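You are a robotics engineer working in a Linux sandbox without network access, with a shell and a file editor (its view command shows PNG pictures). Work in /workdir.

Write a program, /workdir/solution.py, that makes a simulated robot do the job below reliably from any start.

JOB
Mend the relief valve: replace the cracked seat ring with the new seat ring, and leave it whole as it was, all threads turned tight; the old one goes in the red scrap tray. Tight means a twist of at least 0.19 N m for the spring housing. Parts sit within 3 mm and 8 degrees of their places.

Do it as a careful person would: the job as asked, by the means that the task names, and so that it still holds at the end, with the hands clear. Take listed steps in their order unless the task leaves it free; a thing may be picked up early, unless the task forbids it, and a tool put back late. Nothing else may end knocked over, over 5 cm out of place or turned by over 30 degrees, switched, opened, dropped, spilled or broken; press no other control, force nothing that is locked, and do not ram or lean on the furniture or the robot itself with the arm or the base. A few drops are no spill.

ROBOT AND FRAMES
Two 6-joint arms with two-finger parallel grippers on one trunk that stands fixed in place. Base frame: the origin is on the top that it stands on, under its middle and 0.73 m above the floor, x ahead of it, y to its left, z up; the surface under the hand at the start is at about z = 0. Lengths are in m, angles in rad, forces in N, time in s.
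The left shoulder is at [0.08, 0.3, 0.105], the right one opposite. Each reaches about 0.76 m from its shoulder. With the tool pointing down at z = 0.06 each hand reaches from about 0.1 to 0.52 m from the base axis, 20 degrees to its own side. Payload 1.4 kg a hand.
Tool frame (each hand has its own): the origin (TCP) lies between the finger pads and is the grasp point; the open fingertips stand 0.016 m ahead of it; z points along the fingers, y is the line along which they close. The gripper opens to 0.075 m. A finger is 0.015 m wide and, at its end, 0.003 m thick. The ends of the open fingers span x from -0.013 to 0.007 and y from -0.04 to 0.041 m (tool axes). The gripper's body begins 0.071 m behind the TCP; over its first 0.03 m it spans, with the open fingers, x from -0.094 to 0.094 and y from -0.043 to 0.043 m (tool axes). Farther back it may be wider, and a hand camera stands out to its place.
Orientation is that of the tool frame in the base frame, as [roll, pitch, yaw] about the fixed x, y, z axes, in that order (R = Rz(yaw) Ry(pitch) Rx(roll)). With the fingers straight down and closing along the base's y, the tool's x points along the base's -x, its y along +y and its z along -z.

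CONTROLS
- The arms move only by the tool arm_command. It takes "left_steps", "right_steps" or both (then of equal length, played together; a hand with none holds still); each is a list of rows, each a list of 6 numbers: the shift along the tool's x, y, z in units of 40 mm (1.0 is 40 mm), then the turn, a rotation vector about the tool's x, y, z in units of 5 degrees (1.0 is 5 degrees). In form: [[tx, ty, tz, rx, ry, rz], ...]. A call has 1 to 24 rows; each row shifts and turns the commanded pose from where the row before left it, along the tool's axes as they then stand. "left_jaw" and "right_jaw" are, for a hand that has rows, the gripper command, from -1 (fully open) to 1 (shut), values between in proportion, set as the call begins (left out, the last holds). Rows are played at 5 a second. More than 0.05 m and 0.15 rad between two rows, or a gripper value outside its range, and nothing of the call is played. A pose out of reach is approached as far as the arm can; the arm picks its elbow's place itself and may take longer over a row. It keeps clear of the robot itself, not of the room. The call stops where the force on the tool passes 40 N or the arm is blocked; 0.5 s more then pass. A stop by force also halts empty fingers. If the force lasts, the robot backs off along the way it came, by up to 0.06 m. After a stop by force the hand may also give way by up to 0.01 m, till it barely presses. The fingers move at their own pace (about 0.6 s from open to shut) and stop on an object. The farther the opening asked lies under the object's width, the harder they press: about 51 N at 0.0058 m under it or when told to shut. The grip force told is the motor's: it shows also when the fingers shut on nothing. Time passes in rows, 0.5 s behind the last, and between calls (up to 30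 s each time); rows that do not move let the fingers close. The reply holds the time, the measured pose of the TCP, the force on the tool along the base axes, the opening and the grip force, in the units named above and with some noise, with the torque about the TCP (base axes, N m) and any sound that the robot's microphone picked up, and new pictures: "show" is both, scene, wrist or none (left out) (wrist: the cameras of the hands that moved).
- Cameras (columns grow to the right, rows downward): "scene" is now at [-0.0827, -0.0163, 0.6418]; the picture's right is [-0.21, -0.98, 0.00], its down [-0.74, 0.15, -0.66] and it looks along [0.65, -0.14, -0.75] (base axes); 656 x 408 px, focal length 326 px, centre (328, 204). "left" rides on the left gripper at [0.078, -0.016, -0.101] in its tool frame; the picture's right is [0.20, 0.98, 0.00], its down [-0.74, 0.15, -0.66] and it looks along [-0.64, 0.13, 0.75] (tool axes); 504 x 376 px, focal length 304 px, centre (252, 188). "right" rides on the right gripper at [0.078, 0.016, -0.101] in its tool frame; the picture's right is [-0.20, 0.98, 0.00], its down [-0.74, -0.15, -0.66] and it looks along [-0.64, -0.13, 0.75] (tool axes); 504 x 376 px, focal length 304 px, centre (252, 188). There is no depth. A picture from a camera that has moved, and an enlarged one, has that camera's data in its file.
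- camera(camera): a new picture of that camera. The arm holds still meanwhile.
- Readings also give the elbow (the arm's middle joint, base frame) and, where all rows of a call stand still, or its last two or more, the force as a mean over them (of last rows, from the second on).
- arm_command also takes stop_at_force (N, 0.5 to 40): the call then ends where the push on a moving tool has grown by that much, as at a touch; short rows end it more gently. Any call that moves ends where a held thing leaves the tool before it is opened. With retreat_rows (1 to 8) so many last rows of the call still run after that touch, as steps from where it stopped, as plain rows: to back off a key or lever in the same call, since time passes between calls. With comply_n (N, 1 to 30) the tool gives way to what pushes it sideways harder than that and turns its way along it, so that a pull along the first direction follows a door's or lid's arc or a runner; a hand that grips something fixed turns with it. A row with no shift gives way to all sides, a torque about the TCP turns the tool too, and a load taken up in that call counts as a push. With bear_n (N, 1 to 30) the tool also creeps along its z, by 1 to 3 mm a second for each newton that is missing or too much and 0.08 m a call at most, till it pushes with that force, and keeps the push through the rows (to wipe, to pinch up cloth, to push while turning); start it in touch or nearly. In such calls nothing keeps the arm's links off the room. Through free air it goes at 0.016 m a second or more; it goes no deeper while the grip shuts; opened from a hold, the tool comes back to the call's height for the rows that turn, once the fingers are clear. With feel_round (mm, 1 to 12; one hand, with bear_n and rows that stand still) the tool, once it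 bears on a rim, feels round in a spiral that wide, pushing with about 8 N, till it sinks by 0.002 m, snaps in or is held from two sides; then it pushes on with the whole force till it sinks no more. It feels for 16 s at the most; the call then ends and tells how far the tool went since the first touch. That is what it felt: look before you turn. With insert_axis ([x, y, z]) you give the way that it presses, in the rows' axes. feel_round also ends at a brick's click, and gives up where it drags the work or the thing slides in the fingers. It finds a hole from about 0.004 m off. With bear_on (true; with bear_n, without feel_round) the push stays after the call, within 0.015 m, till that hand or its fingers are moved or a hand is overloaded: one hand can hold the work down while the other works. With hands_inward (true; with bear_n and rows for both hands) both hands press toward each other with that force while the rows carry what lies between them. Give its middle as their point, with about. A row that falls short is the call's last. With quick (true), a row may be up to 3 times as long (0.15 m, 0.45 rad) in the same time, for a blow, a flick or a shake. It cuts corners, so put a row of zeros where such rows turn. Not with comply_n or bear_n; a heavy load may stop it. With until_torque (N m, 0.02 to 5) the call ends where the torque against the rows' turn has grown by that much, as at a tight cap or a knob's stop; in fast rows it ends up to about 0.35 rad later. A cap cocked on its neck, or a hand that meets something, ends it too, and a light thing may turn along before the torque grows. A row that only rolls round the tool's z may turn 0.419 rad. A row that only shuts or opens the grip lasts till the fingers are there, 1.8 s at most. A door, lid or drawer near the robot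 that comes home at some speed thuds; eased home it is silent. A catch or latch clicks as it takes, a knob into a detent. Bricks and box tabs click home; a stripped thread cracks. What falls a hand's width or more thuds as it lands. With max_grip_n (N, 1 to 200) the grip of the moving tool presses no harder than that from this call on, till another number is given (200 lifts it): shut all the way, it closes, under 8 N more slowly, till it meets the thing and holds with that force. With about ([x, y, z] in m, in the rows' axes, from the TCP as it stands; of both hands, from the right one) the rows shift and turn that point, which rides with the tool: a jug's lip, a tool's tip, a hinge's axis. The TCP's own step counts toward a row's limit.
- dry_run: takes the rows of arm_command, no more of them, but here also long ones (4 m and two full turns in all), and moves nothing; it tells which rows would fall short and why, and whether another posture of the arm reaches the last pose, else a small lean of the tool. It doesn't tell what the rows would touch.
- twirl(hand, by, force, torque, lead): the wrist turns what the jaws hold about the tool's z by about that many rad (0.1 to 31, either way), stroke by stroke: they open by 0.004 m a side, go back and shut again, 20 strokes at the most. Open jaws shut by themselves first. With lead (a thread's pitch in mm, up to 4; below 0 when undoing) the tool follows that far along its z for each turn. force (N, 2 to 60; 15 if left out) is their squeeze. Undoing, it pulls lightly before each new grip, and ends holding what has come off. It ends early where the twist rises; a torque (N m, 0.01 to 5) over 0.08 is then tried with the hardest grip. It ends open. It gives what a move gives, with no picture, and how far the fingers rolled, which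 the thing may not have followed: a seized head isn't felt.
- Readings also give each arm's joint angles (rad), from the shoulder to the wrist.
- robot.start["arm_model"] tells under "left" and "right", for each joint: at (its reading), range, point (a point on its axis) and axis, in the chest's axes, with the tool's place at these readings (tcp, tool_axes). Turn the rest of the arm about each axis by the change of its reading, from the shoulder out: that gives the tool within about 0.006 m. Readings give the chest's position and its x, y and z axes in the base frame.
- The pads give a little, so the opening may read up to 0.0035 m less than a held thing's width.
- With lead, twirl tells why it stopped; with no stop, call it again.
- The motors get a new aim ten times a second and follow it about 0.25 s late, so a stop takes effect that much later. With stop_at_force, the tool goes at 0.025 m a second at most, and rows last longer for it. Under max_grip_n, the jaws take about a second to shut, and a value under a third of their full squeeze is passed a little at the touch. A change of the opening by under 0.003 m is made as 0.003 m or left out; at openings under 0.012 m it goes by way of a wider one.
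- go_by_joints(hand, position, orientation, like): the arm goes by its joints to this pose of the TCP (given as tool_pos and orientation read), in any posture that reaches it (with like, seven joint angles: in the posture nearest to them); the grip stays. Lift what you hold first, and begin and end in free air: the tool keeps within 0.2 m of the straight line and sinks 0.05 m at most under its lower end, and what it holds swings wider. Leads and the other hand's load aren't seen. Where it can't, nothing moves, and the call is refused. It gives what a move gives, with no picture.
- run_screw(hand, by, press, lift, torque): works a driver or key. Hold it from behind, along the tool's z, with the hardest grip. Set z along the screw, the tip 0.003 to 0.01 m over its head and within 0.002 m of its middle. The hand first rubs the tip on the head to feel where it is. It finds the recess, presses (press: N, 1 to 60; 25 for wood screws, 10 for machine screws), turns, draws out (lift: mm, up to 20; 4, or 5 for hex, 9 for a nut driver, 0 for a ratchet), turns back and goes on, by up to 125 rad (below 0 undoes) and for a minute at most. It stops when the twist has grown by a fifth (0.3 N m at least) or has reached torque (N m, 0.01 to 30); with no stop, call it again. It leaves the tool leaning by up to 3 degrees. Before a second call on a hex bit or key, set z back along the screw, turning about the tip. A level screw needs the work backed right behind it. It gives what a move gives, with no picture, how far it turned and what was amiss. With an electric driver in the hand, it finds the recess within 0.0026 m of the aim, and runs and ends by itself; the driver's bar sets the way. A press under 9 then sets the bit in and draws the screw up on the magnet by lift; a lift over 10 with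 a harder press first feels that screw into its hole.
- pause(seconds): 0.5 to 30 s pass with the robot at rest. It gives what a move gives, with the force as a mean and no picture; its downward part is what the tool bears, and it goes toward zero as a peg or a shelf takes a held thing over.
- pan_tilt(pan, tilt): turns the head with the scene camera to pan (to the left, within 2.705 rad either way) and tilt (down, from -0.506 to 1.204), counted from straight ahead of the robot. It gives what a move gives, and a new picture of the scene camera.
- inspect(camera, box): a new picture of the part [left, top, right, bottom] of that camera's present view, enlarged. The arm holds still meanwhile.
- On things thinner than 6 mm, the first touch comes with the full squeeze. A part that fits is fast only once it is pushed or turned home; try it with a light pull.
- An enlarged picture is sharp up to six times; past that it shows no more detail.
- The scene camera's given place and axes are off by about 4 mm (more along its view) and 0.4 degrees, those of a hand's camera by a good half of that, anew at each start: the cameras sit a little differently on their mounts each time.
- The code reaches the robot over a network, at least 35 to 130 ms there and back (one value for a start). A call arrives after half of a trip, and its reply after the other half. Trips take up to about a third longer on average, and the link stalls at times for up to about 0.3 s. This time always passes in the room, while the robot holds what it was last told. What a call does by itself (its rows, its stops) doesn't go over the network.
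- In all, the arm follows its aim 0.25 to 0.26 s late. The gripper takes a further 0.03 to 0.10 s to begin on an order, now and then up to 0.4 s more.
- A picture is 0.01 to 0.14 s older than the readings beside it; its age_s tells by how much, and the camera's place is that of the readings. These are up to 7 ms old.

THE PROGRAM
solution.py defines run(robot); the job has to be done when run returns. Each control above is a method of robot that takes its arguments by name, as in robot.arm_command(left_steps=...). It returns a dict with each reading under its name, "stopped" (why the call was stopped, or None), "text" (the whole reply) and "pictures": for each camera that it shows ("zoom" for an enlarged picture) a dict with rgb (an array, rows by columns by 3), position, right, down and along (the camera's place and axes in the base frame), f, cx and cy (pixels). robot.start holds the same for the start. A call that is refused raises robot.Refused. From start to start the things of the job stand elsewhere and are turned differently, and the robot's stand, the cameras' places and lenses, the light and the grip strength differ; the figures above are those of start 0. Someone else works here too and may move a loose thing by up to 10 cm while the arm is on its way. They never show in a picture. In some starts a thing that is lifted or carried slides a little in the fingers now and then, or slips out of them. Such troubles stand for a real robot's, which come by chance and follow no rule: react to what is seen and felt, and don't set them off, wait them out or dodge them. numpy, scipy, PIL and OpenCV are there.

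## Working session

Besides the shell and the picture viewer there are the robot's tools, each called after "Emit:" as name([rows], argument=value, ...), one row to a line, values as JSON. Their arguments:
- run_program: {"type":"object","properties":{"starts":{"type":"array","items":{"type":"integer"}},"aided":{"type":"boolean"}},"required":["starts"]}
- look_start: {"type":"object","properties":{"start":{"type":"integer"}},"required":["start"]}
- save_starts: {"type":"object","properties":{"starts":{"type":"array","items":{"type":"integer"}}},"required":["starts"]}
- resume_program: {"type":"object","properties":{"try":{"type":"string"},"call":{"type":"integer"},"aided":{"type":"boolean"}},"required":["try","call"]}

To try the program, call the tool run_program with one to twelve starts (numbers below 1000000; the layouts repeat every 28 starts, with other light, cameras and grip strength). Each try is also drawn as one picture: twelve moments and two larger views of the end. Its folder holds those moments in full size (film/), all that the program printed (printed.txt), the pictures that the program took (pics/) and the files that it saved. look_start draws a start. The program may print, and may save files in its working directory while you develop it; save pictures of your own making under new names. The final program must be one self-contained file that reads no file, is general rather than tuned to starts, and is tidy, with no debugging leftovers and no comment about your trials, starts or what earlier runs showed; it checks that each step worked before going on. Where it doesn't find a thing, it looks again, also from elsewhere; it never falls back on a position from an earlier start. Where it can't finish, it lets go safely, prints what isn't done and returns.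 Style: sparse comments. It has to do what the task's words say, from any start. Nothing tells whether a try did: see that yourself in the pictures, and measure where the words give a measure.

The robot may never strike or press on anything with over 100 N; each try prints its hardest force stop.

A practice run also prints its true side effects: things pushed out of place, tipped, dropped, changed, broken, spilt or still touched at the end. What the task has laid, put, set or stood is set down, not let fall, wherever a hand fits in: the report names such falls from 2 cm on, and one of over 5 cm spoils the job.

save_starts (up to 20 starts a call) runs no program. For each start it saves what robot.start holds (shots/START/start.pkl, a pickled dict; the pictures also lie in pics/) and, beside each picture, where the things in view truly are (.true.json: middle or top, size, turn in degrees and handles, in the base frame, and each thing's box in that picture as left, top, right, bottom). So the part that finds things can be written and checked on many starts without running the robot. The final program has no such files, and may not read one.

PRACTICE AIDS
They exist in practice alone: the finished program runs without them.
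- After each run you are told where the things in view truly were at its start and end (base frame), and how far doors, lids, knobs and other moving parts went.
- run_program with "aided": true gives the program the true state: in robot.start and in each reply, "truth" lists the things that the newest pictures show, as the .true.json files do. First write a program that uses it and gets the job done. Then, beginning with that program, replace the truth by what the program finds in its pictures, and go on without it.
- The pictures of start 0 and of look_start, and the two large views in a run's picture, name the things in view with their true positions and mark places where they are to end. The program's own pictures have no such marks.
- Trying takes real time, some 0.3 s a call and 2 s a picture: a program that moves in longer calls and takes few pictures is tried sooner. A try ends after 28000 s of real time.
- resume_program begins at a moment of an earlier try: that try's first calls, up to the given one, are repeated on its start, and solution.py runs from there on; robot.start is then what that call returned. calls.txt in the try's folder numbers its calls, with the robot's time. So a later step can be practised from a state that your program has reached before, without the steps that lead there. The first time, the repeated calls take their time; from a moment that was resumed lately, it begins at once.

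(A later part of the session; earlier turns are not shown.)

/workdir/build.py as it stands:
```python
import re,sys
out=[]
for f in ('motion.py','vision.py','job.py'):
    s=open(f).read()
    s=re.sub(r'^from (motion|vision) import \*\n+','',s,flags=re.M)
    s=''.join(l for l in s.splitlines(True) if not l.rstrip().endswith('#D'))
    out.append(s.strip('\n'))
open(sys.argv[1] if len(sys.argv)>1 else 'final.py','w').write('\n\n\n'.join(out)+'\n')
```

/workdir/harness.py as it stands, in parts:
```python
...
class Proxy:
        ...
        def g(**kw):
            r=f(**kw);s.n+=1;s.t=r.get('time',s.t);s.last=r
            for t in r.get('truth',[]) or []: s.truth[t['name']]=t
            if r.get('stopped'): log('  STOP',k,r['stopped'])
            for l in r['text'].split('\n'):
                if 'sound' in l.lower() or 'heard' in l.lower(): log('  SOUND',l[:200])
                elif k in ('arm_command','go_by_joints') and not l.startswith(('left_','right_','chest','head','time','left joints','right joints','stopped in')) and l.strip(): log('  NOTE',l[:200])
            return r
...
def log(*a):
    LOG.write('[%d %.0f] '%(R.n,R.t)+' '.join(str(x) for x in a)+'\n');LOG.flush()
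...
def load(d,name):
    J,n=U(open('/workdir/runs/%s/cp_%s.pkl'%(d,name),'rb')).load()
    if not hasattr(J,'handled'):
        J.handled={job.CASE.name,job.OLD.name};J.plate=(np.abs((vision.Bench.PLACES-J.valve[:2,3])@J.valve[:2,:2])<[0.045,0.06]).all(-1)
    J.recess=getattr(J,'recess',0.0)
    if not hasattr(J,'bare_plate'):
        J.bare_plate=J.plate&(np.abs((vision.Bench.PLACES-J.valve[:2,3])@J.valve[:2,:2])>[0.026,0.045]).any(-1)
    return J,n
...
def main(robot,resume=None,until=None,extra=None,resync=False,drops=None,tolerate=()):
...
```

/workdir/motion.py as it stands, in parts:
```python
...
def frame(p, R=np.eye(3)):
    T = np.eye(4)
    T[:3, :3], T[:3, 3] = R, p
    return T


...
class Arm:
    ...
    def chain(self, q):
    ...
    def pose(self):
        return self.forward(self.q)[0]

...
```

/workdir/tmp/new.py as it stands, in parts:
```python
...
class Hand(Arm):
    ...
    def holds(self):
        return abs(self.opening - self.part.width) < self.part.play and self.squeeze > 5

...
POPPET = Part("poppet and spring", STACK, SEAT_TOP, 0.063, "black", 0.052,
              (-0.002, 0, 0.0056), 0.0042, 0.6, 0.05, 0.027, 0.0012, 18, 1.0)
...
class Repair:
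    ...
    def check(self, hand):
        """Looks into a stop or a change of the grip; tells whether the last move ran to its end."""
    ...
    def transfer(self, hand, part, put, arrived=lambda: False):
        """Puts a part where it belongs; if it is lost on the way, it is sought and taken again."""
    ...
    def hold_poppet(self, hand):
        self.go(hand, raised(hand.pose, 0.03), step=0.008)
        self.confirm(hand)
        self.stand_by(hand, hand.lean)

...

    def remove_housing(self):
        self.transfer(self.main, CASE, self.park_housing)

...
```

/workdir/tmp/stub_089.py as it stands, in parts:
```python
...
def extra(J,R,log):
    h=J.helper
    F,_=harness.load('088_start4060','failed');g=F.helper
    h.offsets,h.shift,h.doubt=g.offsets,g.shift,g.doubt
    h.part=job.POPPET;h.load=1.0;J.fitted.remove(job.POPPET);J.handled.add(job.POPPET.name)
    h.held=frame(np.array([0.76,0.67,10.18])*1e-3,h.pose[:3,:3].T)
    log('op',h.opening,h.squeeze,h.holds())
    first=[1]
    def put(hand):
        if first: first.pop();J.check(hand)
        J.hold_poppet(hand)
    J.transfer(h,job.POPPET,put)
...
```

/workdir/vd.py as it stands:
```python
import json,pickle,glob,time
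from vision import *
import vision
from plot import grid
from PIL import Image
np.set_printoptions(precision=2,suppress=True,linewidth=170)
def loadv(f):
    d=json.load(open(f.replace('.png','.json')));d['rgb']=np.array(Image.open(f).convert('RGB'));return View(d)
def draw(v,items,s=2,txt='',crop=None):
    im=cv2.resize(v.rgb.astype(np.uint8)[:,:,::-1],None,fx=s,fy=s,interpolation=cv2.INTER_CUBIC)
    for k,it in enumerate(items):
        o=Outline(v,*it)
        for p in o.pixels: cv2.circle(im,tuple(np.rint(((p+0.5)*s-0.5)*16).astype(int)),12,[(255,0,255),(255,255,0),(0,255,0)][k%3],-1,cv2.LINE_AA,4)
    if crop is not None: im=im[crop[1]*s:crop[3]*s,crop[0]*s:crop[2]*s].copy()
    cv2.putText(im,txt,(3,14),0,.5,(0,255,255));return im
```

```bash
cd /workdir && cat > solution.py <<'E'
import sys,re,pickle
sys.path.insert(0,'/workdir')
import harness,job,motion,vision,numpy as np
from motion import *
def extra(J,R,log):
    h=J.helper
    F,_=harness.load('088_start4060','failed');g=F.helper
    h.offsets,h.shift,h.doubt=g.offsets,g.shift,g.doubt
    m=[m for m in pickle.load(open('/workdir/runs/088_start4060/mot.pkl','rb')) if m['n']==119][-1]
    h.aim=h.chain(m['aims'][0])[0]
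    h.part=job.POPPET;h.load=1.0;J.fitted.remove(job.POPPET);J.handled.add(job.POPPET.name)
    h.held=frame(np.array([0.76,0.67,10.18])*1e-3,h.pose[:3,:3].T)
    log('op',h.opening,h.squeeze,h.holds())
    first=[1]
    def put(hand):
        if first: first.pop();J.check(hand)
        J.hold_poppet(hand)
    J.transfer(h,job.POPPET,put)
def run(robot):
    harness.main(robot,resume=('088_start4060','remove_housing'),until='',extra=extra,resync=('left',))
E
grep -n "held\|lift" runs/088_start4060/log.txt | tail -12
```

```text
59:[114 236] held [1.38 0.38 9.8 ] axis [-0.57 -0.02 -0.82] op 26.9
60:[116 238]   fit025 see_held sup 0.86 [  0.4  -0.3   0.  -10.1  -9.4   0.1]
61:[116 238] held [1.09 0.53 9.89] axis [-0.56 -0.02 -0.83] op 26.9
62:[116 238] lift risen 11.1 slid [ -0.29   0.16   0.09  -3.85 -13.16   2.12] op 26.9
63:[118 240]   fit026 see_held sup 0.88 [ 0.3 -0.7  0.  -6.  -5.3  0.1]
64:[118 240] held [ 0.76  0.67 10.18] axis [-0.56 -0.03 -0.83] op 26.9
65:[122 246]   fit027 see_held sup 0.27 [  1.4  -0.   -1.    3.  -26.   -0. ]
66:[122 246]   fit028 see_held sup 0.45 [  1.3   0.1  -4.9   6.  -83.3  -0.3]
67:[122 246] held [ 0.76  0.67 10.18] axis [-0.56 -0.03 -0.83] op 24.5
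75:[125 253]   fit029 see_held sup 0.25 [  0.   -1.1  -1.1 -19.7  -4.1   0. ]
76:[125 253]   fit030 see_held sup 0.38 [  0.5  -0.4  -4.7 -74.5 -11.6  -0.2]
77:[125 253] held [ 0.76  0.67 10.18] axis [-0.56 -0.03 -0.83] op 24.5
```

Emit:
resume_program(try="088_start4060", call=119, aided=true)

```text
start 4060: the program ran to its end; ended at 271 s after 26 calls; force stops 0; side effects: rf poppet is still touched; picture: runs/090_start4060/film.png
truly, at the start (base frame, m): spring housing middle [0.33, -0.02, 0.097], turned -90.0 degrees; scrap top [0.259, -0.209, 0.004], turned -99.0 degrees; small parts board middle [0.34, 0.2, 0.015], turned -90.0 degrees; red scrap tray middle [0.259, -0.209, 0.018], turned -99.0 degrees; hex key set middle [0.54, 0.4, 0.014], turned -80.0 degrees; spring clamp middle [0.369, 0.5, 0.012], turned -20.0 degrees; ear defenders middle [0.42, -0.51, 0.041], turned -78.0 degrees; relief valve leaflet middle [0.572, -0.092, 0.133], turned -87.0 degrees
truly, at the end (base frame, m): new seat ring middle [0.396, -0.013, 0.006], turned -110.0 degrees; valve poppet middle [0.365, 0.322, 0.159], turned -36.0 degrees; spring plate middle [0.364, 0.322, 0.144], turned -37.0 degrees; valve spring middle [0.364, 0.322, 0.163], turned -37.0 degrees; spring button middle [0.365, 0.322, 0.186], turned -38.0 degrees; spring housing middle [0.192, 0.009, 0.047], turned -55.0 degrees; cracked seat ring middle [0.33, -0.02, 0.068], turned -90.0 degrees; scrap top [0.259, -0.209, 0.004], turned -99.0 degrees; small parts board middle [0.34, 0.2, 0.015], turned -90.0 degrees; ear defenders middle [0.42, -0.51, 0.041], turned -78.0 degrees; spring clamp middle [0.369, 0.5, 0.012], turned -20.0 degrees; red scrap tray middle [0.259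, -0.209, 0.018], turned -99.0 degrees; hex key set middle [0.54, 0.4, 0.014], turned -80.0 degrees; relief valve leaflet middle [0.572, -0.092, 0.133], turned -87.0 degrees
```

```bash
cd /workdir && cut -c1-170 runs/090_start4060/log.txt | head -50; python build.py solution.py && python -m pyflakes solution.py; awk 'length>120' solution.py | wc -l; cp solution.py old/solution_091.py
```

```text
[100 0] op 0.0282 0.8 False
[102 242]   fit001 see_held sup 0.23 [ 0.3 -1.5 -0.3  0.5 -2.1  0. ]
[102 242]   fit002 see_held sup 0.39 [   1.7   -2.2   -6.8 -208.3 -105.1    0.7]
[102 242] held [ 0.76  0.67 10.18] axis [-0.56 -0.01 -0.83] op 24.8
[102 242] the poppet and spring slipped out of the fingers
[109 252] choose [ 0.33 -0.02  0.07] swing -0.20 lean 0.60 merit 3.0
[112 257]   fit003 see_seated.s sup 0.94 [ 0.1 -0.  -0.4  2.6  0.4  0.3]
[112 257]   fit004 see_seated sup 0.80 [ 0.5 -0.7 -0.7 11.9  7.5  0.1]
[112 257] seated [ 0.48 -0.73 -0.73 11.86  7.48  0.06] True
[113 257]   fit005 sight_boss.s sup 0.93 [0.2 0.2 0.2 0.7 0.  0.9]
[115 258]   fit006 sight_boss.s sup 0.93 [-1.4 -1.7  0.5 -2.9 -0.8 -3.5]
[119 263]   fit007 sight_boss.s sup 0.93 [-0.1  0.2  0.   0.8  0.1 -0.1]
[120 263]   fit008 see_held sup 0.94 [ 0.1 -0.   0.  -4.3 -2.5  0. ]
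[120 263] held [ 0.02 -0.06  9.03] axis [-0.56 -0.   -0.83] op 26.9
[122 265]   fit009 see_held sup 0.89 [ 0.3 -0.5  0.4 -4.  -3.3  0. ]
[122 265] held [-0.21  0.03  9.22] axis [-0.55 -0.   -0.83] op 26.9
[122 265] lift risen 10.1 slid [-0.24  0.09  0.2  -1.4  -4.45  0.31] op 26.9
[124 267]   fit010 see_held sup 0.91 [ 0.4  0.5  0.3 -3.8 -1.   0. ]
[124 267] held [-0.11 -0.04  8.99] axis [-0.55 -0.   -0.84] op 26.9
[126 271] left offsets [-16.66  -8.32  10.81 -29.25 -41.91 -52.92] shift [-10.15   0.38  -0.68]
[126 271] right offsets [13.71 -3.01 -1.25 -1.01 44.63 -0.19] shift [-5.47  5.14  0.17]
[126 271] end
0
python3.13: No module named pyflakes
```

Emit:
run_program(starts=[4064,4065,4066,4067,4068,4069,4070,4071,4072,4073,4074,4075])

```text
start 4064: the program ran to its end; ended at 594 s after 324 calls; force stops 0; side effects: none; picture: runs/091_start4064/film.png
truly, at the start (base frame, m): new seat ring middle [0.229, 0.007, 0.006], turned -173.0 degrees; spring housing middle [0.33, -0.02, 0.097], turned -90.0 degrees; scrap top [0.288, -0.186, 0.004], turned 7.0 degrees; small parts board middle [0.34, 0.2, 0.015], turned -90.0 degrees; red scrap tray middle [0.288, -0.186, 0.018], turned 7.0 degrees; hex key set middle [0.54, 0.4, 0.014], turned -80.0 degrees; spring clamp middle [0.369, 0.5, 0.012], turned -20.0 degrees; ear defenders middle [0.42, -0.51, 0.041], turned -78.0 degrees; relief valve leaflet middle [0.612, -0.145, 0.133], turned -94.0 degrees
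truly, at the end (base frame, m): spring housing middle [0.33, -0.02, 0.097], turned -90.0 degrees; cracked seat ring middle [0.296, -0.194, 0.01], turned -111.0 degrees; scrap top [0.292, -0.194, 0.004], turned 7.0 degrees; small parts board middle [0.34, 0.2, 0.015], turned -90.0 degrees; ear defenders middle [0.42, -0.51, 0.041], turned -78.0 degrees; red scrap tray middle [0.292, -0.194, 0.018], turned 7.0 degrees; spring clamp middle [0.369, 0.5, 0.012], turned -20.0 degrees; hex key set middle [0.54, 0.4, 0.014], turned -80.0 degrees; relief valve leaflet middle [0.612, -0.145, 0.133], turned -94.0 degrees
The relief valve is mended.

start 4065: the program ran to its end; ended at 587 s after 342 calls; force stops 0; side effects: none; picture: runs/091_start4065/film.png
truly, at the start (base frame, m): new seat ring middle [0.251, -0.111, 0.006], turned 75.0 degrees; spring housing middle [0.33, -0.02, 0.097], turned -90.0 degrees; scrap top [0.317, -0.221, 0.004], turned -87.0 degrees; small parts board middle [0.34, 0.2, 0.015], turned -90.0 degrees; red scrap tray middle [0.317, -0.221, 0.018], turned -87.0 degrees; hex key set middle [0.54, 0.4, 0.014], turned -80.0 degrees; spring clamp middle [0.369, 0.5, 0.012], turned -20.0 degrees; ear defenders middle [0.42, -0.51, 0.041], turned -78.0 degrees; relief valve leaflet middle [0.549, 0.003, 0.133], turned -89.0 degrees
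truly, at the end (base frame, m): spring housing middle [0.33, -0.02, 0.097], turned -91.0 degrees; cracked seat ring middle [0.315, -0.221, 0.01], turned -120.0 degrees; scrap top [0.317, -0.221, 0.004], turned -87.0 degrees; red scrap tray middle [0.317, -0.221, 0.018], turned -87.0 degrees; small parts board middle [0.34, 0.2, 0.015], turned -90.0 degrees; ear defenders middle [0.42, -0.51, 0.041], turned -78.0 degrees; spring clamp middle [0.369, 0.5, 0.012], turned -20.0 degrees; hex key set middle [0.54, 0.4, 0.014], turned -80.0 degrees; relief valve leaflet middle [0.549, 0.003, 0.133], turned -89.0 degrees
The relief valve is mended.

start 4066: the program ran to its end; ended at 625 s after 378 calls; force stops 0; side effects: none; picture: runs/091_start4066/film.png
truly, at the start (base frame, m): new seat ring middle [0.227, 0.238, 0.006], turned -133.0 degrees; spring housing middle [0.33, 0.18, 0.097], turned -90.0 degrees; scrap top [0.343, -0.117, 0.004], turned -64.0 degrees; ear defenders middle [0.42, -0.31, 0.041], turned -78.0 degrees; small parts board middle [0.34, 0.4, 0.015], turned -90.0 degrees; red scrap tray middle [0.343, -0.117, 0.018], turned -64.0 degrees; relief valve leaflet middle [0.592, 0.071, 0.133], turned -99.0 degrees; hex key set middle [0.54, 0.6, 0.014], turned -80.0 degrees; spring clamp middle [0.369, 0.7, 0.012], turned -20.0 degrees
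truly, at the end (base frame, m): valve poppet middle [0.33, 0.18, 0.101], turned -90.0 degrees; spring plate middle [0.331, 0.179, 0.086], turned -89.0 degrees; spring housing middle [0.33, 0.18, 0.097], turned -91.0 degrees; cracked seat ring middle [0.343, -0.112, 0.01], turned -125.0 degrees; scrap top [0.343, -0.117, 0.004], turned -64.0 degrees; ear defenders middle [0.42, -0.31, 0.041], turned -78.0 degrees; small parts board middle [0.34, 0.4, 0.015], turned -90.0 degrees; red scrap tray middle [0.343, -0.117, 0.018], turned -64.0 degrees; spring clamp middle [0.369, 0.7, 0.012], turned -20.0 degrees; hex key set middle [0.54, 0.6, 0.014], turned -80.0 degrees; relief valve leaflet middle [0.592, 0.071, 0.133], turned -99.0 degrees
The relief valve is mended.

start 4067: the program ran to its end; ended at 530 s after 376 calls; force stops 0; side effects: none; picture: runs/091_start4067/film.png
truly, at the start (base frame, m): new seat ring middle [0.325, -0.016, 0.006], turned 150.0 degrees; spring housing middle [0.33, 0.18, 0.097], turned -90.0 degrees; scrap top [0.283, -0.127, 0.004], turned -95.0 degrees; ear defenders middle [0.42, -0.31, 0.041], turned -78.0 degrees; small parts board middle [0.34, 0.4, 0.015], turned -90.0 degrees; red scrap tray middle [0.283, -0.127, 0.018], turned -95.0 degrees; relief valve leaflet middle [0.581, 0.047, 0.133], turned -80.0 degrees; hex key set middle [0.54, 0.6, 0.014], turned -80.0 degrees; spring clamp middle [0.369, 0.7, 0.012], turned -20.0 degrees
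truly, at the end (base frame, m): valve spring middle [0.331, 0.179, 0.105], turned -90.0 degrees; spring button middle [0.33, 0.179, 0.128], turned -90.0 degrees; spring housing middle [0.41, 0.067, 0.047], turned -176.0 degrees; cracked seat ring middle [0.279, -0.122, 0.01], turned -128.0 degrees; scrap top [0.283, -0.127, 0.004], turned -95.0 degrees; ear defenders middle [0.42, -0.31, 0.041], turned -78.0 degrees; small parts board middle [0.34, 0.4, 0.015], turned -90.0 degrees; red scrap tray middle [0.283, -0.127, 0.018], turned -95.0 degrees; spring clamp middle [0.369, 0.7, 0.012], turned -20.0 degrees; hex key set middle [0.54, 0.6, 0.014], turned -80.0 degrees; relief valve leaflet middle [0.581, 0.047, 0.133], turned -80.0 degrees
Stopped: the spring housing does not go into its place. Not done: put the spring housing back; turn the spring housing tight.

start 4068: the program ran to its end; ended at 601 s after 323 calls; force stops 0; side effects: none; picture: runs/091_start4068/film.png
truly, at the start (base frame, m): new seat ring middle [0.424, 0.066, 0.006], turned 86.0 degrees; spring housing middle [0.33, -0.02, 0.097], turned -90.0 degrees; scrap top [0.373, -0.186, 0.004], turned 0.0 degrees; small parts board middle [0.34, 0.2, 0.015], turned -90.0 degrees; red scrap tray middle [0.373, -0.186, 0.018], turned 0.0 degrees; hex key set middle [0.54, 0.4, 0.014], turned -80.0 degrees; spring clamp middle [0.369, 0.5, 0.012], turned -20.0 degrees; ear defenders middle [0.42, -0.51, 0.041], turned -78.0 degrees; relief valve leaflet middle [0.573, 0.107, 0.133], turned -90.0 degrees; air silencer middle [0.35, 0.705, 0.044], turned -90.0 degrees; wheel valve middle [0.261, 0.713, 0.045], turned -98.0 degrees
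truly, at the end (base frame, m): spring housing middle [0.33, -0.02, 0.097], turned -92.0 degrees; cracked seat ring middle [0.374, -0.186, 0.01], turned -116.0 degrees; scrap top [0.373, -0.186, 0.004], turned 0.0 degrees; small parts board middle [0.34, 0.2, 0.015], turned -90.0 degrees; ear defenders middle [0.42, -0.51, 0.041], turned -78.0 degrees; red scrap tray middle [0.373, -0.186, 0.018], turned 0.0 degrees; spring clamp middle [0.369, 0.5, 0.012], turned -20.0 degrees; hex key set middle [0.54, 0.4, 0.014], turned -80.0 degrees; relief valve leaflet middle [0.573, 0.107, 0.133], turned -90.0 degrees
The relief valve is mended.

start 4069: the program ran to its end; ended at 569 s after 327 calls; force stops 0; side effects: none; picture: runs/091_start4069/film.png
truly, at the start (base frame, m): new seat ring middle [0.447, 0.033, 0.006], turned 123.0 degrees; spring housing middle [0.33, -0.02, 0.097], turned -90.0 degrees; scrap top [0.244, -0.226, 0.004], turned -127.0 degrees; small parts board middle [0.34, 0.2, 0.015], turned -90.0 degrees; red scrap tray middle [0.244, -0.226, 0.018], turned -127.0 degrees; hex key set middle [0.54, 0.4, 0.014], turned -80.0 degrees; spring clamp middle [0.369, 0.5, 0.012], turned -20.0 degrees; ear defenders middle [0.42, -0.51, 0.041], turned -78.0 degrees; relief valve leaflet middle [0.591, -0.034, 0.133], turned -86.0 degrees
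truly, at the end (base frame, m): spring housing middle [0.33, -0.02, 0.097], turned -91.0 degrees; cracked seat ring middle [0.247, -0.226, 0.01], turned -114.0 degrees; scrap top [0.244, -0.226, 0.004], turned -127.0 degrees; small parts board middle [0.34, 0.2, 0.015], turned -90.0 degrees; ear defenders middle [0.42, -0.51, 0.041], turned -78.0 degrees; red scrap tray middle [0.244, -0.226, 0.018], turned -127.0 degrees; spring clamp middle [0.369, 0.5, 0.012], turned -20.0 degrees; hex key set middle [0.54, 0.4, 0.014], turned -80.0 degrees; relief valve leaflet middle [0.591, -0.034, 0.133], turned -86.0 degrees
The relief valve is mended.

start 4070: the program ran to its end; ended at 582 s after 316 calls; force stops 0; side effects: none; picture: runs/091_start4070/film.png
truly, at the start (base frame, m): new seat ring middle [0.408, 0.024, 0.006], turned -24.0 degrees; spring housing middle [0.33, -0.02, 0.097], turned -90.0 degrees; scrap top [0.168, -0.104, 0.004], turned -52.0 degrees; small parts board middle [0.34, 0.2, 0.015], turned -90.0 degrees; hex key set middle [0.54, 0.4, 0.014], turned -80.0 degrees; spring clamp middle [0.369, 0.5, 0.012], turned -20.0 degrees; ear defenders middle [0.42, -0.51, 0.041], turned -78.0 degrees; relief valve leaflet middle [0.59, 0.076, 0.133], turned -93.0 degrees; red scrap tray middle [0.168, -0.104, 0.018], turned -52.0 degrees
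truly, at the end (base frame, m): spring housing middle [0.33, -0.02, 0.097], turned -90.0 degrees; cracked seat ring middle [0.168, -0.107, 0.01], turned -75.0 degrees; scrap top [0.168, -0.104, 0.004], turned -52.0 degrees; small parts board middle [0.34, 0.2, 0.015], turned -90.0 degrees; ear defenders middle [0.42, -0.51, 0.041], turned -78.0 degrees; spring clamp middle [0.369, 0.5, 0.012], turned -20.0 degrees; hex key set middle [0.54, 0.4, 0.014], turned -80.0 degrees; red scrap tray middle [0.168, -0.104, 0.018], turned -52.0 degrees; relief valve leaflet middle [0.59, 0.076, 0.133], turned -93.0 degrees
The relief valve is mended.

start 4071: the program ran to its end; ended at 602 s after 330 calls; force stops 0; side effects: none; picture: runs/091_start4071/film.png
truly, at the start (base frame, m): new seat ring middle [0.412, -0.104, 0.006], turned -84.0 degrees; spring housing middle [0.33, -0.02, 0.097], turned -90.0 degrees; scrap top [0.161, 0.004, 0.004], turned -60.0 degrees; small parts board middle [0.34, 0.2, 0.015], turned -90.0 degrees; hex key set middle [0.54, 0.4, 0.014], turned -80.0 degrees; spring clamp middle [0.369, 0.5, 0.012], turned -20.0 degrees; ear defenders middle [0.42, -0.51, 0.041], turned -78.0 degrees; relief valve leaflet middle [0.593, -0.146, 0.133], turned -93.0 degrees; red scrap tray middle [0.161, 0.004, 0.018], turned -60.0 degrees; air silencer middle [0.35, 0.705, 0.044], turned -90.0 degrees; wheel valve middle [0.261, 0.713, 0.045], turned -98.0 degrees
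truly, at the end (base frame, m): spring housing middle [0.33, -0.02, 0.097], turned -91.0 degrees; cracked seat ring middle [0.164, 0.004, 0.01], turned -65.0 degrees; scrap top [0.161, 0.004, 0.004], turned -60.0 degrees; small parts board middle [0.34, 0.2, 0.015], turned -90.0 degrees; ear defenders middle [0.42, -0.51, 0.041], turned -78.0 degrees; spring clamp middle [0.369, 0.5, 0.012], turned -20.0 degrees; hex key set middle [0.54, 0.4, 0.014], turned -80.0 degrees; relief valve leaflet middle [0.593, -0.146, 0.133], turned -93.0 degrees; red scrap tray middle [0.161, 0.004, 0.018], turned -60.0 degrees
The relief valve is mended.

start 4072: the program ran to its end; ended at 584 s after 346 calls; force stops 0; side effects: none; picture: runs/091_start4072/film.png
truly, at the start (base frame, m): new seat ring middle [0.401, -0.05, 0.006], turned 37.0 degrees; spring housing middle [0.33, -0.02, 0.097], turned -90.0 degrees; scrap top [0.342, -0.226, 0.004], turned -115.0 degrees; red scrap tray middle [0.342, -0.226, 0.018], turned -115.0 degrees; small parts board middle [0.34, 0.2, 0.015], turned -90.0 degrees; hex key set middle [0.54, 0.4, 0.014], turned -80.0 degrees; spring clamp middle [0.369, 0.5, 0.012], turned -20.0 degrees; ear defenders middle [0.42, -0.51, 0.041], turned -78.0 degrees; relief valve leaflet middle [0.614, -0.119, 0.133], turned -88.0 degrees
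truly, at the end (base frame, m): spring housing middle [0.33, -0.02, 0.097], turned -90.0 degrees; cracked seat ring middle [0.342, -0.225, 0.01], turned -122.0 degrees; scrap top [0.342, -0.226, 0.004], turned -115.0 degrees; red scrap tray middle [0.342, -0.226, 0.018], turned -115.0 degrees; small parts board middle [0.34, 0.2, 0.015], turned -90.0 degrees; ear defenders middle [0.42, -0.51, 0.041], turned -78.0 degrees; spring clamp middle [0.369, 0.5, 0.012], turned -20.0 degrees; hex key set middle [0.54, 0.4, 0.014], turned -80.0 degrees; relief valve leaflet middle [0.614, -0.119, 0.133], turned -88.0 degrees
The relief valve is mended.

start 4073: the program ran to its end; ended at 558 s after 311 calls; force stops 0; side effects: none; picture: runs/091_start4073/film.png
truly, at the start (base frame, m): new seat ring middle [0.236, 0.069, 0.006], turned 152.0 degrees; spring housing middle [0.33, -0.02, 0.097], turned -90.0 degrees; scrap top [0.272, -0.191, 0.004], turned -73.0 degrees; small parts board middle [0.34, 0.2, 0.015], turned -90.0 degrees; red scrap tray middle [0.272, -0.191, 0.018], turned -73.0 degrees; hex key set middle [0.54, 0.4, 0.014], turned -80.0 degrees; spring clamp middle [0.369, 0.5, 0.012], turned -20.0 degrees; ear defenders middle [0.42, -0.51, 0.041], turned -78.0 degrees; relief valve leaflet middle [0.566, -0.022, 0.133], turned -102.0 degrees; air silencer middle [0.35, 0.705, 0.044], turned -90.0 degrees; wheel valve middle [0.261, 0.713, 0.045], turned -98.0 degrees
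truly, at the end (base frame, m): spring housing middle [0.33, -0.02, 0.097], turned -91.0 degrees; cracked seat ring middle [0.277, -0.195, 0.01], turned -109.0 degrees; scrap top [0.272, -0.191, 0.004], turned -73.0 degrees; small parts board middle [0.34, 0.2, 0.015], turned -90.0 degrees; ear defenders middle [0.42, -0.51, 0.041], turned -78.0 degrees; red scrap tray middle [0.272, -0.191, 0.018], turned -73.0 degrees; spring clamp middle [0.369, 0.5, 0.012], turned -20.0 degrees; hex key set middle [0.54, 0.4, 0.014], turned -80.0 degrees; relief valve leaflet middle [0.566, -0.022, 0.133], turned -102.0 degrees
The relief valve is mended.

start 4074: the program ran to its end; ended at 570 s after 325 calls; force stops 0; side effects: none; picture: runs/091_start4074/film.png
truly, at the start (base frame, m): new seat ring middle [0.288, -0.124, 0.006], turned 45.0 degrees; spring housing middle [0.33, -0.02, 0.097], turned -90.0 degrees; scrap top [0.359, -0.238, 0.004], turned 78.0 degrees; red scrap tray middle [0.359, -0.238, 0.018], turned 78.0 degrees; small parts board middle [0.34, 0.2, 0.015], turned -90.0 degrees; hex key set middle [0.54, 0.4, 0.014], turned -80.0 degrees; spring clamp middle [0.369, 0.5, 0.012], turned -20.0 degrees; ear defenders middle [0.42, -0.51, 0.041], turned -78.0 degrees; relief valve leaflet middle [0.607, -0.051, 0.133], turned -91.0 degrees
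truly, at the end (base frame, m): spring housing middle [0.33, -0.02, 0.097], turned -92.0 degrees; cracked seat ring middle [0.36, -0.236, 0.01], turned -124.0 degrees; scrap top [0.359, -0.238, 0.004], turned 78.0 degrees; red scrap tray middle [0.359, -0.238, 0.018], turned 78.0 degrees; small parts board middle [0.34, 0.2, 0.015], turned -90.0 degrees; ear defenders middle [0.42, -0.51, 0.041], turned -78.0 degrees; spring clamp middle [0.369, 0.5, 0.012], turned -20.0 degrees; hex key set middle [0.54, 0.4, 0.014], turned -80.0 degrees; relief valve leaflet middle [0.607, -0.051, 0.133], turned -91.0 degrees
The relief valve is mended.

start 4075: the program ran to its end; ended at 575 s after 328 calls; force stops 0; side effects: none; picture: runs/091_start4075/film.png
truly, at the start (base frame, m): spring housing middle [0.33, -0.02, 0.097], turned -90.0 degrees; scrap top [0.338, -0.226, 0.004], turned -85.0 degrees; red scrap tray middle [0.338, -0.226, 0.018], turned -85.0 degrees; small parts board middle [0.34, 0.2, 0.015], turned -90.0 degrees; hex key set middle [0.54, 0.4, 0.014], turned -80.0 degrees; spring clamp middle [0.369, 0.5, 0.012], turned -20.0 degrees; ear defenders middle [0.42, -0.51, 0.041], turned -78.0 degrees; relief valve leaflet middle [0.574, 0.033, 0.133], turned -88.0 degrees
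truly, at the end (base frame, m): spring housing middle [0.33, -0.02, 0.097], turned -92.0 degrees; cracked seat ring middle [0.341, -0.225, 0.01], turned -121.0 degrees; scrap top [0.338, -0.226, 0.004], turned -85.0 degrees; red scrap tray middle [0.338, -0.226, 0.018], turned -85.0 degrees; small parts board middle [0.34, 0.2, 0.015], turned -90.0 degrees; ear defenders middle [0.42, -0.51, 0.041], turned -78.0 degrees; spring clamp middle [0.369, 0.5, 0.012], turned -20.0 degrees; hex key set middle [0.54, 0.4, 0.014], turned -80.0 degrees; relief valve leaflet middle [0.574, 0.033, 0.133], turned -88.0 degrees
The relief valve is mended.
```

View /workdir/runs/091_start4067/film.png

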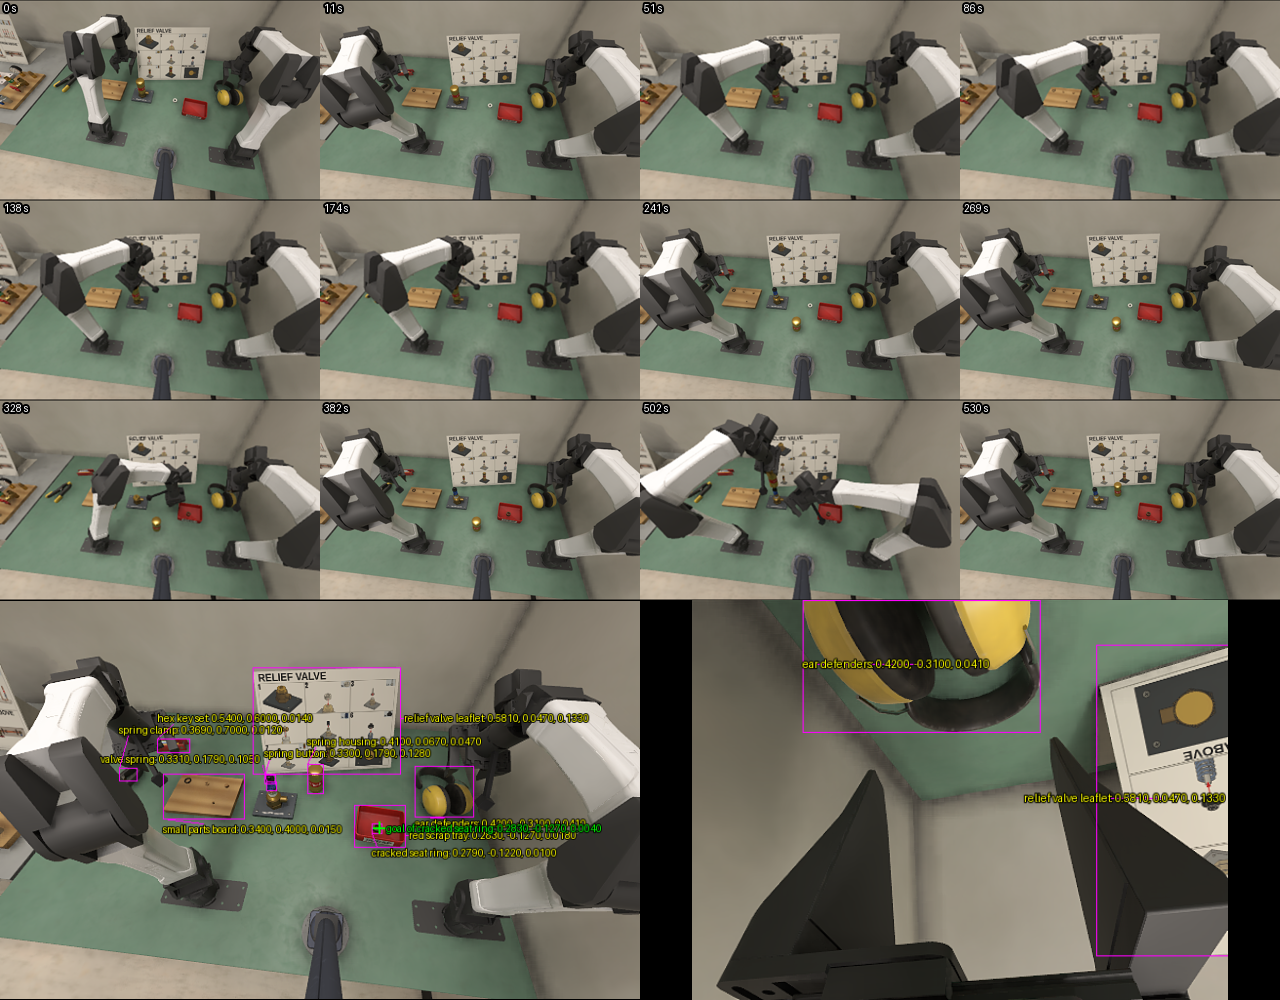

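```bash
cd /workdir && ls runs/091_start4067/pics | grep png | tail -90 | tr '\n' ' '; cat runs/091_start4067/printed.txt; sed -n '225,376p' runs/091_start4067/calls.txt | awk '{printf "%s:%s:%s ", $1,$2,substr($4,1,3)}'
```

```text
227_zoom.png 229_zoom.png 230_zoom.png 232_zoom.png 233_zoom.png 238_zoom.png 243_zoom.png 244_zoom.png 246_zoom.png 247_zoom.png 255_zoom.png 256_zoom.png 258_zoom.png 259_zoom.png 263_zoom.png 268_scene.png 269_zoom.png 271_scene.png 274_zoom.png 276_zoom.png 278_zoom.png 281_zoom.png 283_zoom.png 285_zoom.png 287_zoom.png 288_zoom.png 291_zoom.png 294_zoom.png 295_zoom.png 297_zoom.png 298_zoom.png 300_zoom.png 301_zoom.png 303_zoom.png 304_zoom.png 306_zoom.png 307_zoom.png 309_zoom.png 310_zoom.png 317_zoom.png 318_zoom.png 320_zoom.png 321_zoom.png 323_zoom.png 324_zoom.png 326_zoom.png 327_zoom.png 329_zoom.png 330_zoom.png 332_zoom.png 333_zoom.png 335_zoom.png 336_zoom.png 338_zoom.png 339_zoom.png 342_zoom.png 343_zoom.png 345_zoom.png 346_zoom.png 348_zoom.png 349_zoom.png 352_zoom.png 353_zoom.png 355_zoom.png 356_zoom.png 358_zoom.png 359_zoom.png 361_zoom.png 362_zoom.png 364_zoom.png 365_zoom.png 368_zoom.png 369_zoom.png 371_zoom.png 372_zoom.png 375_zoom.png 376_zoom.png 379_zoom.png 380_zoom.png 382_zoom.png 383_zoom.png 385_zoom.png 386_zoom.png 388_zoom.png 389_zoom.png 391_zoom.png 392_zoom.png 394_zoom.png 395_zoom.png 400_zoom.png Stopped: the spring housing does not go into its place. Not done: put the spring housing back; turn the spring housing tight.
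225:367.4:arm 226:367.6:ins 227:367.8:ins 228:368.8:arm 229:370.0:arm 230:371.4:arm 231:371.6:ins 232:372.8:arm 233:377.3:arm 234:378.3:arm 235:379.2:arm 236:379.3:cam 237:379.6:ins 238:380.6:arm 239:381.7:pan 240:386.2:arm 241:387.2:arm 242:387.4:ins 243:389.1:arm 244:389.2:ins 245:390.6:arm 246:390.7:ins 247:391.7:arm 248:394.6:arm 249:394.7:ins 250:396.6:arm 251:396.7:ins 252:398.7:arm 253:398.9:ins 254:401.4:arm 255:401.6:ins 256:401.8:ins 257:403.3:arm 258:403.4:ins 259:407.2:arm 260:408.5:arm 261:408.7:ins 262:409.0:ins 263:410.5:arm 264:410.7:ins 265:410.9:ins 266:412.7:arm 267:412.9:ins 268:413.2:ins 269:414.9:arm 270:415.0:ins 271:415.3:ins 272:417.3:arm 273:417.4:ins 274:417.7:ins 275:418.6:arm 276:418.8:ins 277:419.1:ins 278:420.0:arm 279:420.8:arm 280:421.6:arm 281:422.5:arm 282:423.3:arm 283:423.5:ins 284:423.8:ins 285:425.5:arm 286:425.7:ins 287:426.1:ins 288:431.6:arm 289:431.9:ins 290:432.1:ins 291:433.5:arm 292:433.7:ins 293:434.0:ins 294:434.9:arm 295:435.1:ins 296:435.4:ins 297:437.2:arm 298:437.4:ins 299:437.7:ins 300:443.3:arm 301:443.5:ins 302:443.8:ins 303:445.1:arm 304:445.2:ins 305:445.6:ins 306:447.3:arm 307:447.4:ins 308:447.7:ins 309:453.2:arm 310:453.3:ins 311:453.6:ins 312:454.9:arm 313:455.1:ins 314:455.4:ins 315:456.4:arm 316:457.2:arm 317:457.4:ins 318:457.7:ins 319:459.4:arm 320:459.6:ins 321:459.8:ins 322:465.4:arm 323:465.6:ins 324:465.9:ins 325:467.2:arm 326:467.3:ins 327:467.6:ins 328:469.3:arm 329:469.5:ins 330:469.8:ins 331:475.3:arm 332:475.4:ins 333:475.7:ins 334:477.0:arm 335:477.2:ins 336:477.5:ins 337:478.4:arm 338:479.3:arm 339:479.4:ins 340:479.7:ins 341:480.6:arm 342:481.5:arm 343:481.6:ins 344:481.9:ins 345:483.6:arm 346:483.8:ins 347:484.1:ins 348:489.6:arm 349:489.8:ins 350:490.1:ins 351:491.4:arm 352:491.6:ins 353:491.8:ins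 354:493.8:arm 355:493.9:ins 356:494.2:ins 357:499.7:arm 358:499.9:ins 359:500.2:ins 360:502.0:arm 361:505.9:arm 362:507.8:arm 363:508.0:ins 364:509.5:arm 365:511.0:arm 366:511.8:arm 367:513.0:arm 368:514.5:arm 369:515.3:arm 370:516.4:arm 371:517.6:arm 372:522.7:arm 373:523.5:arm 374:524.5:arm 375:525.9:arm 376:529.6:arm 
```

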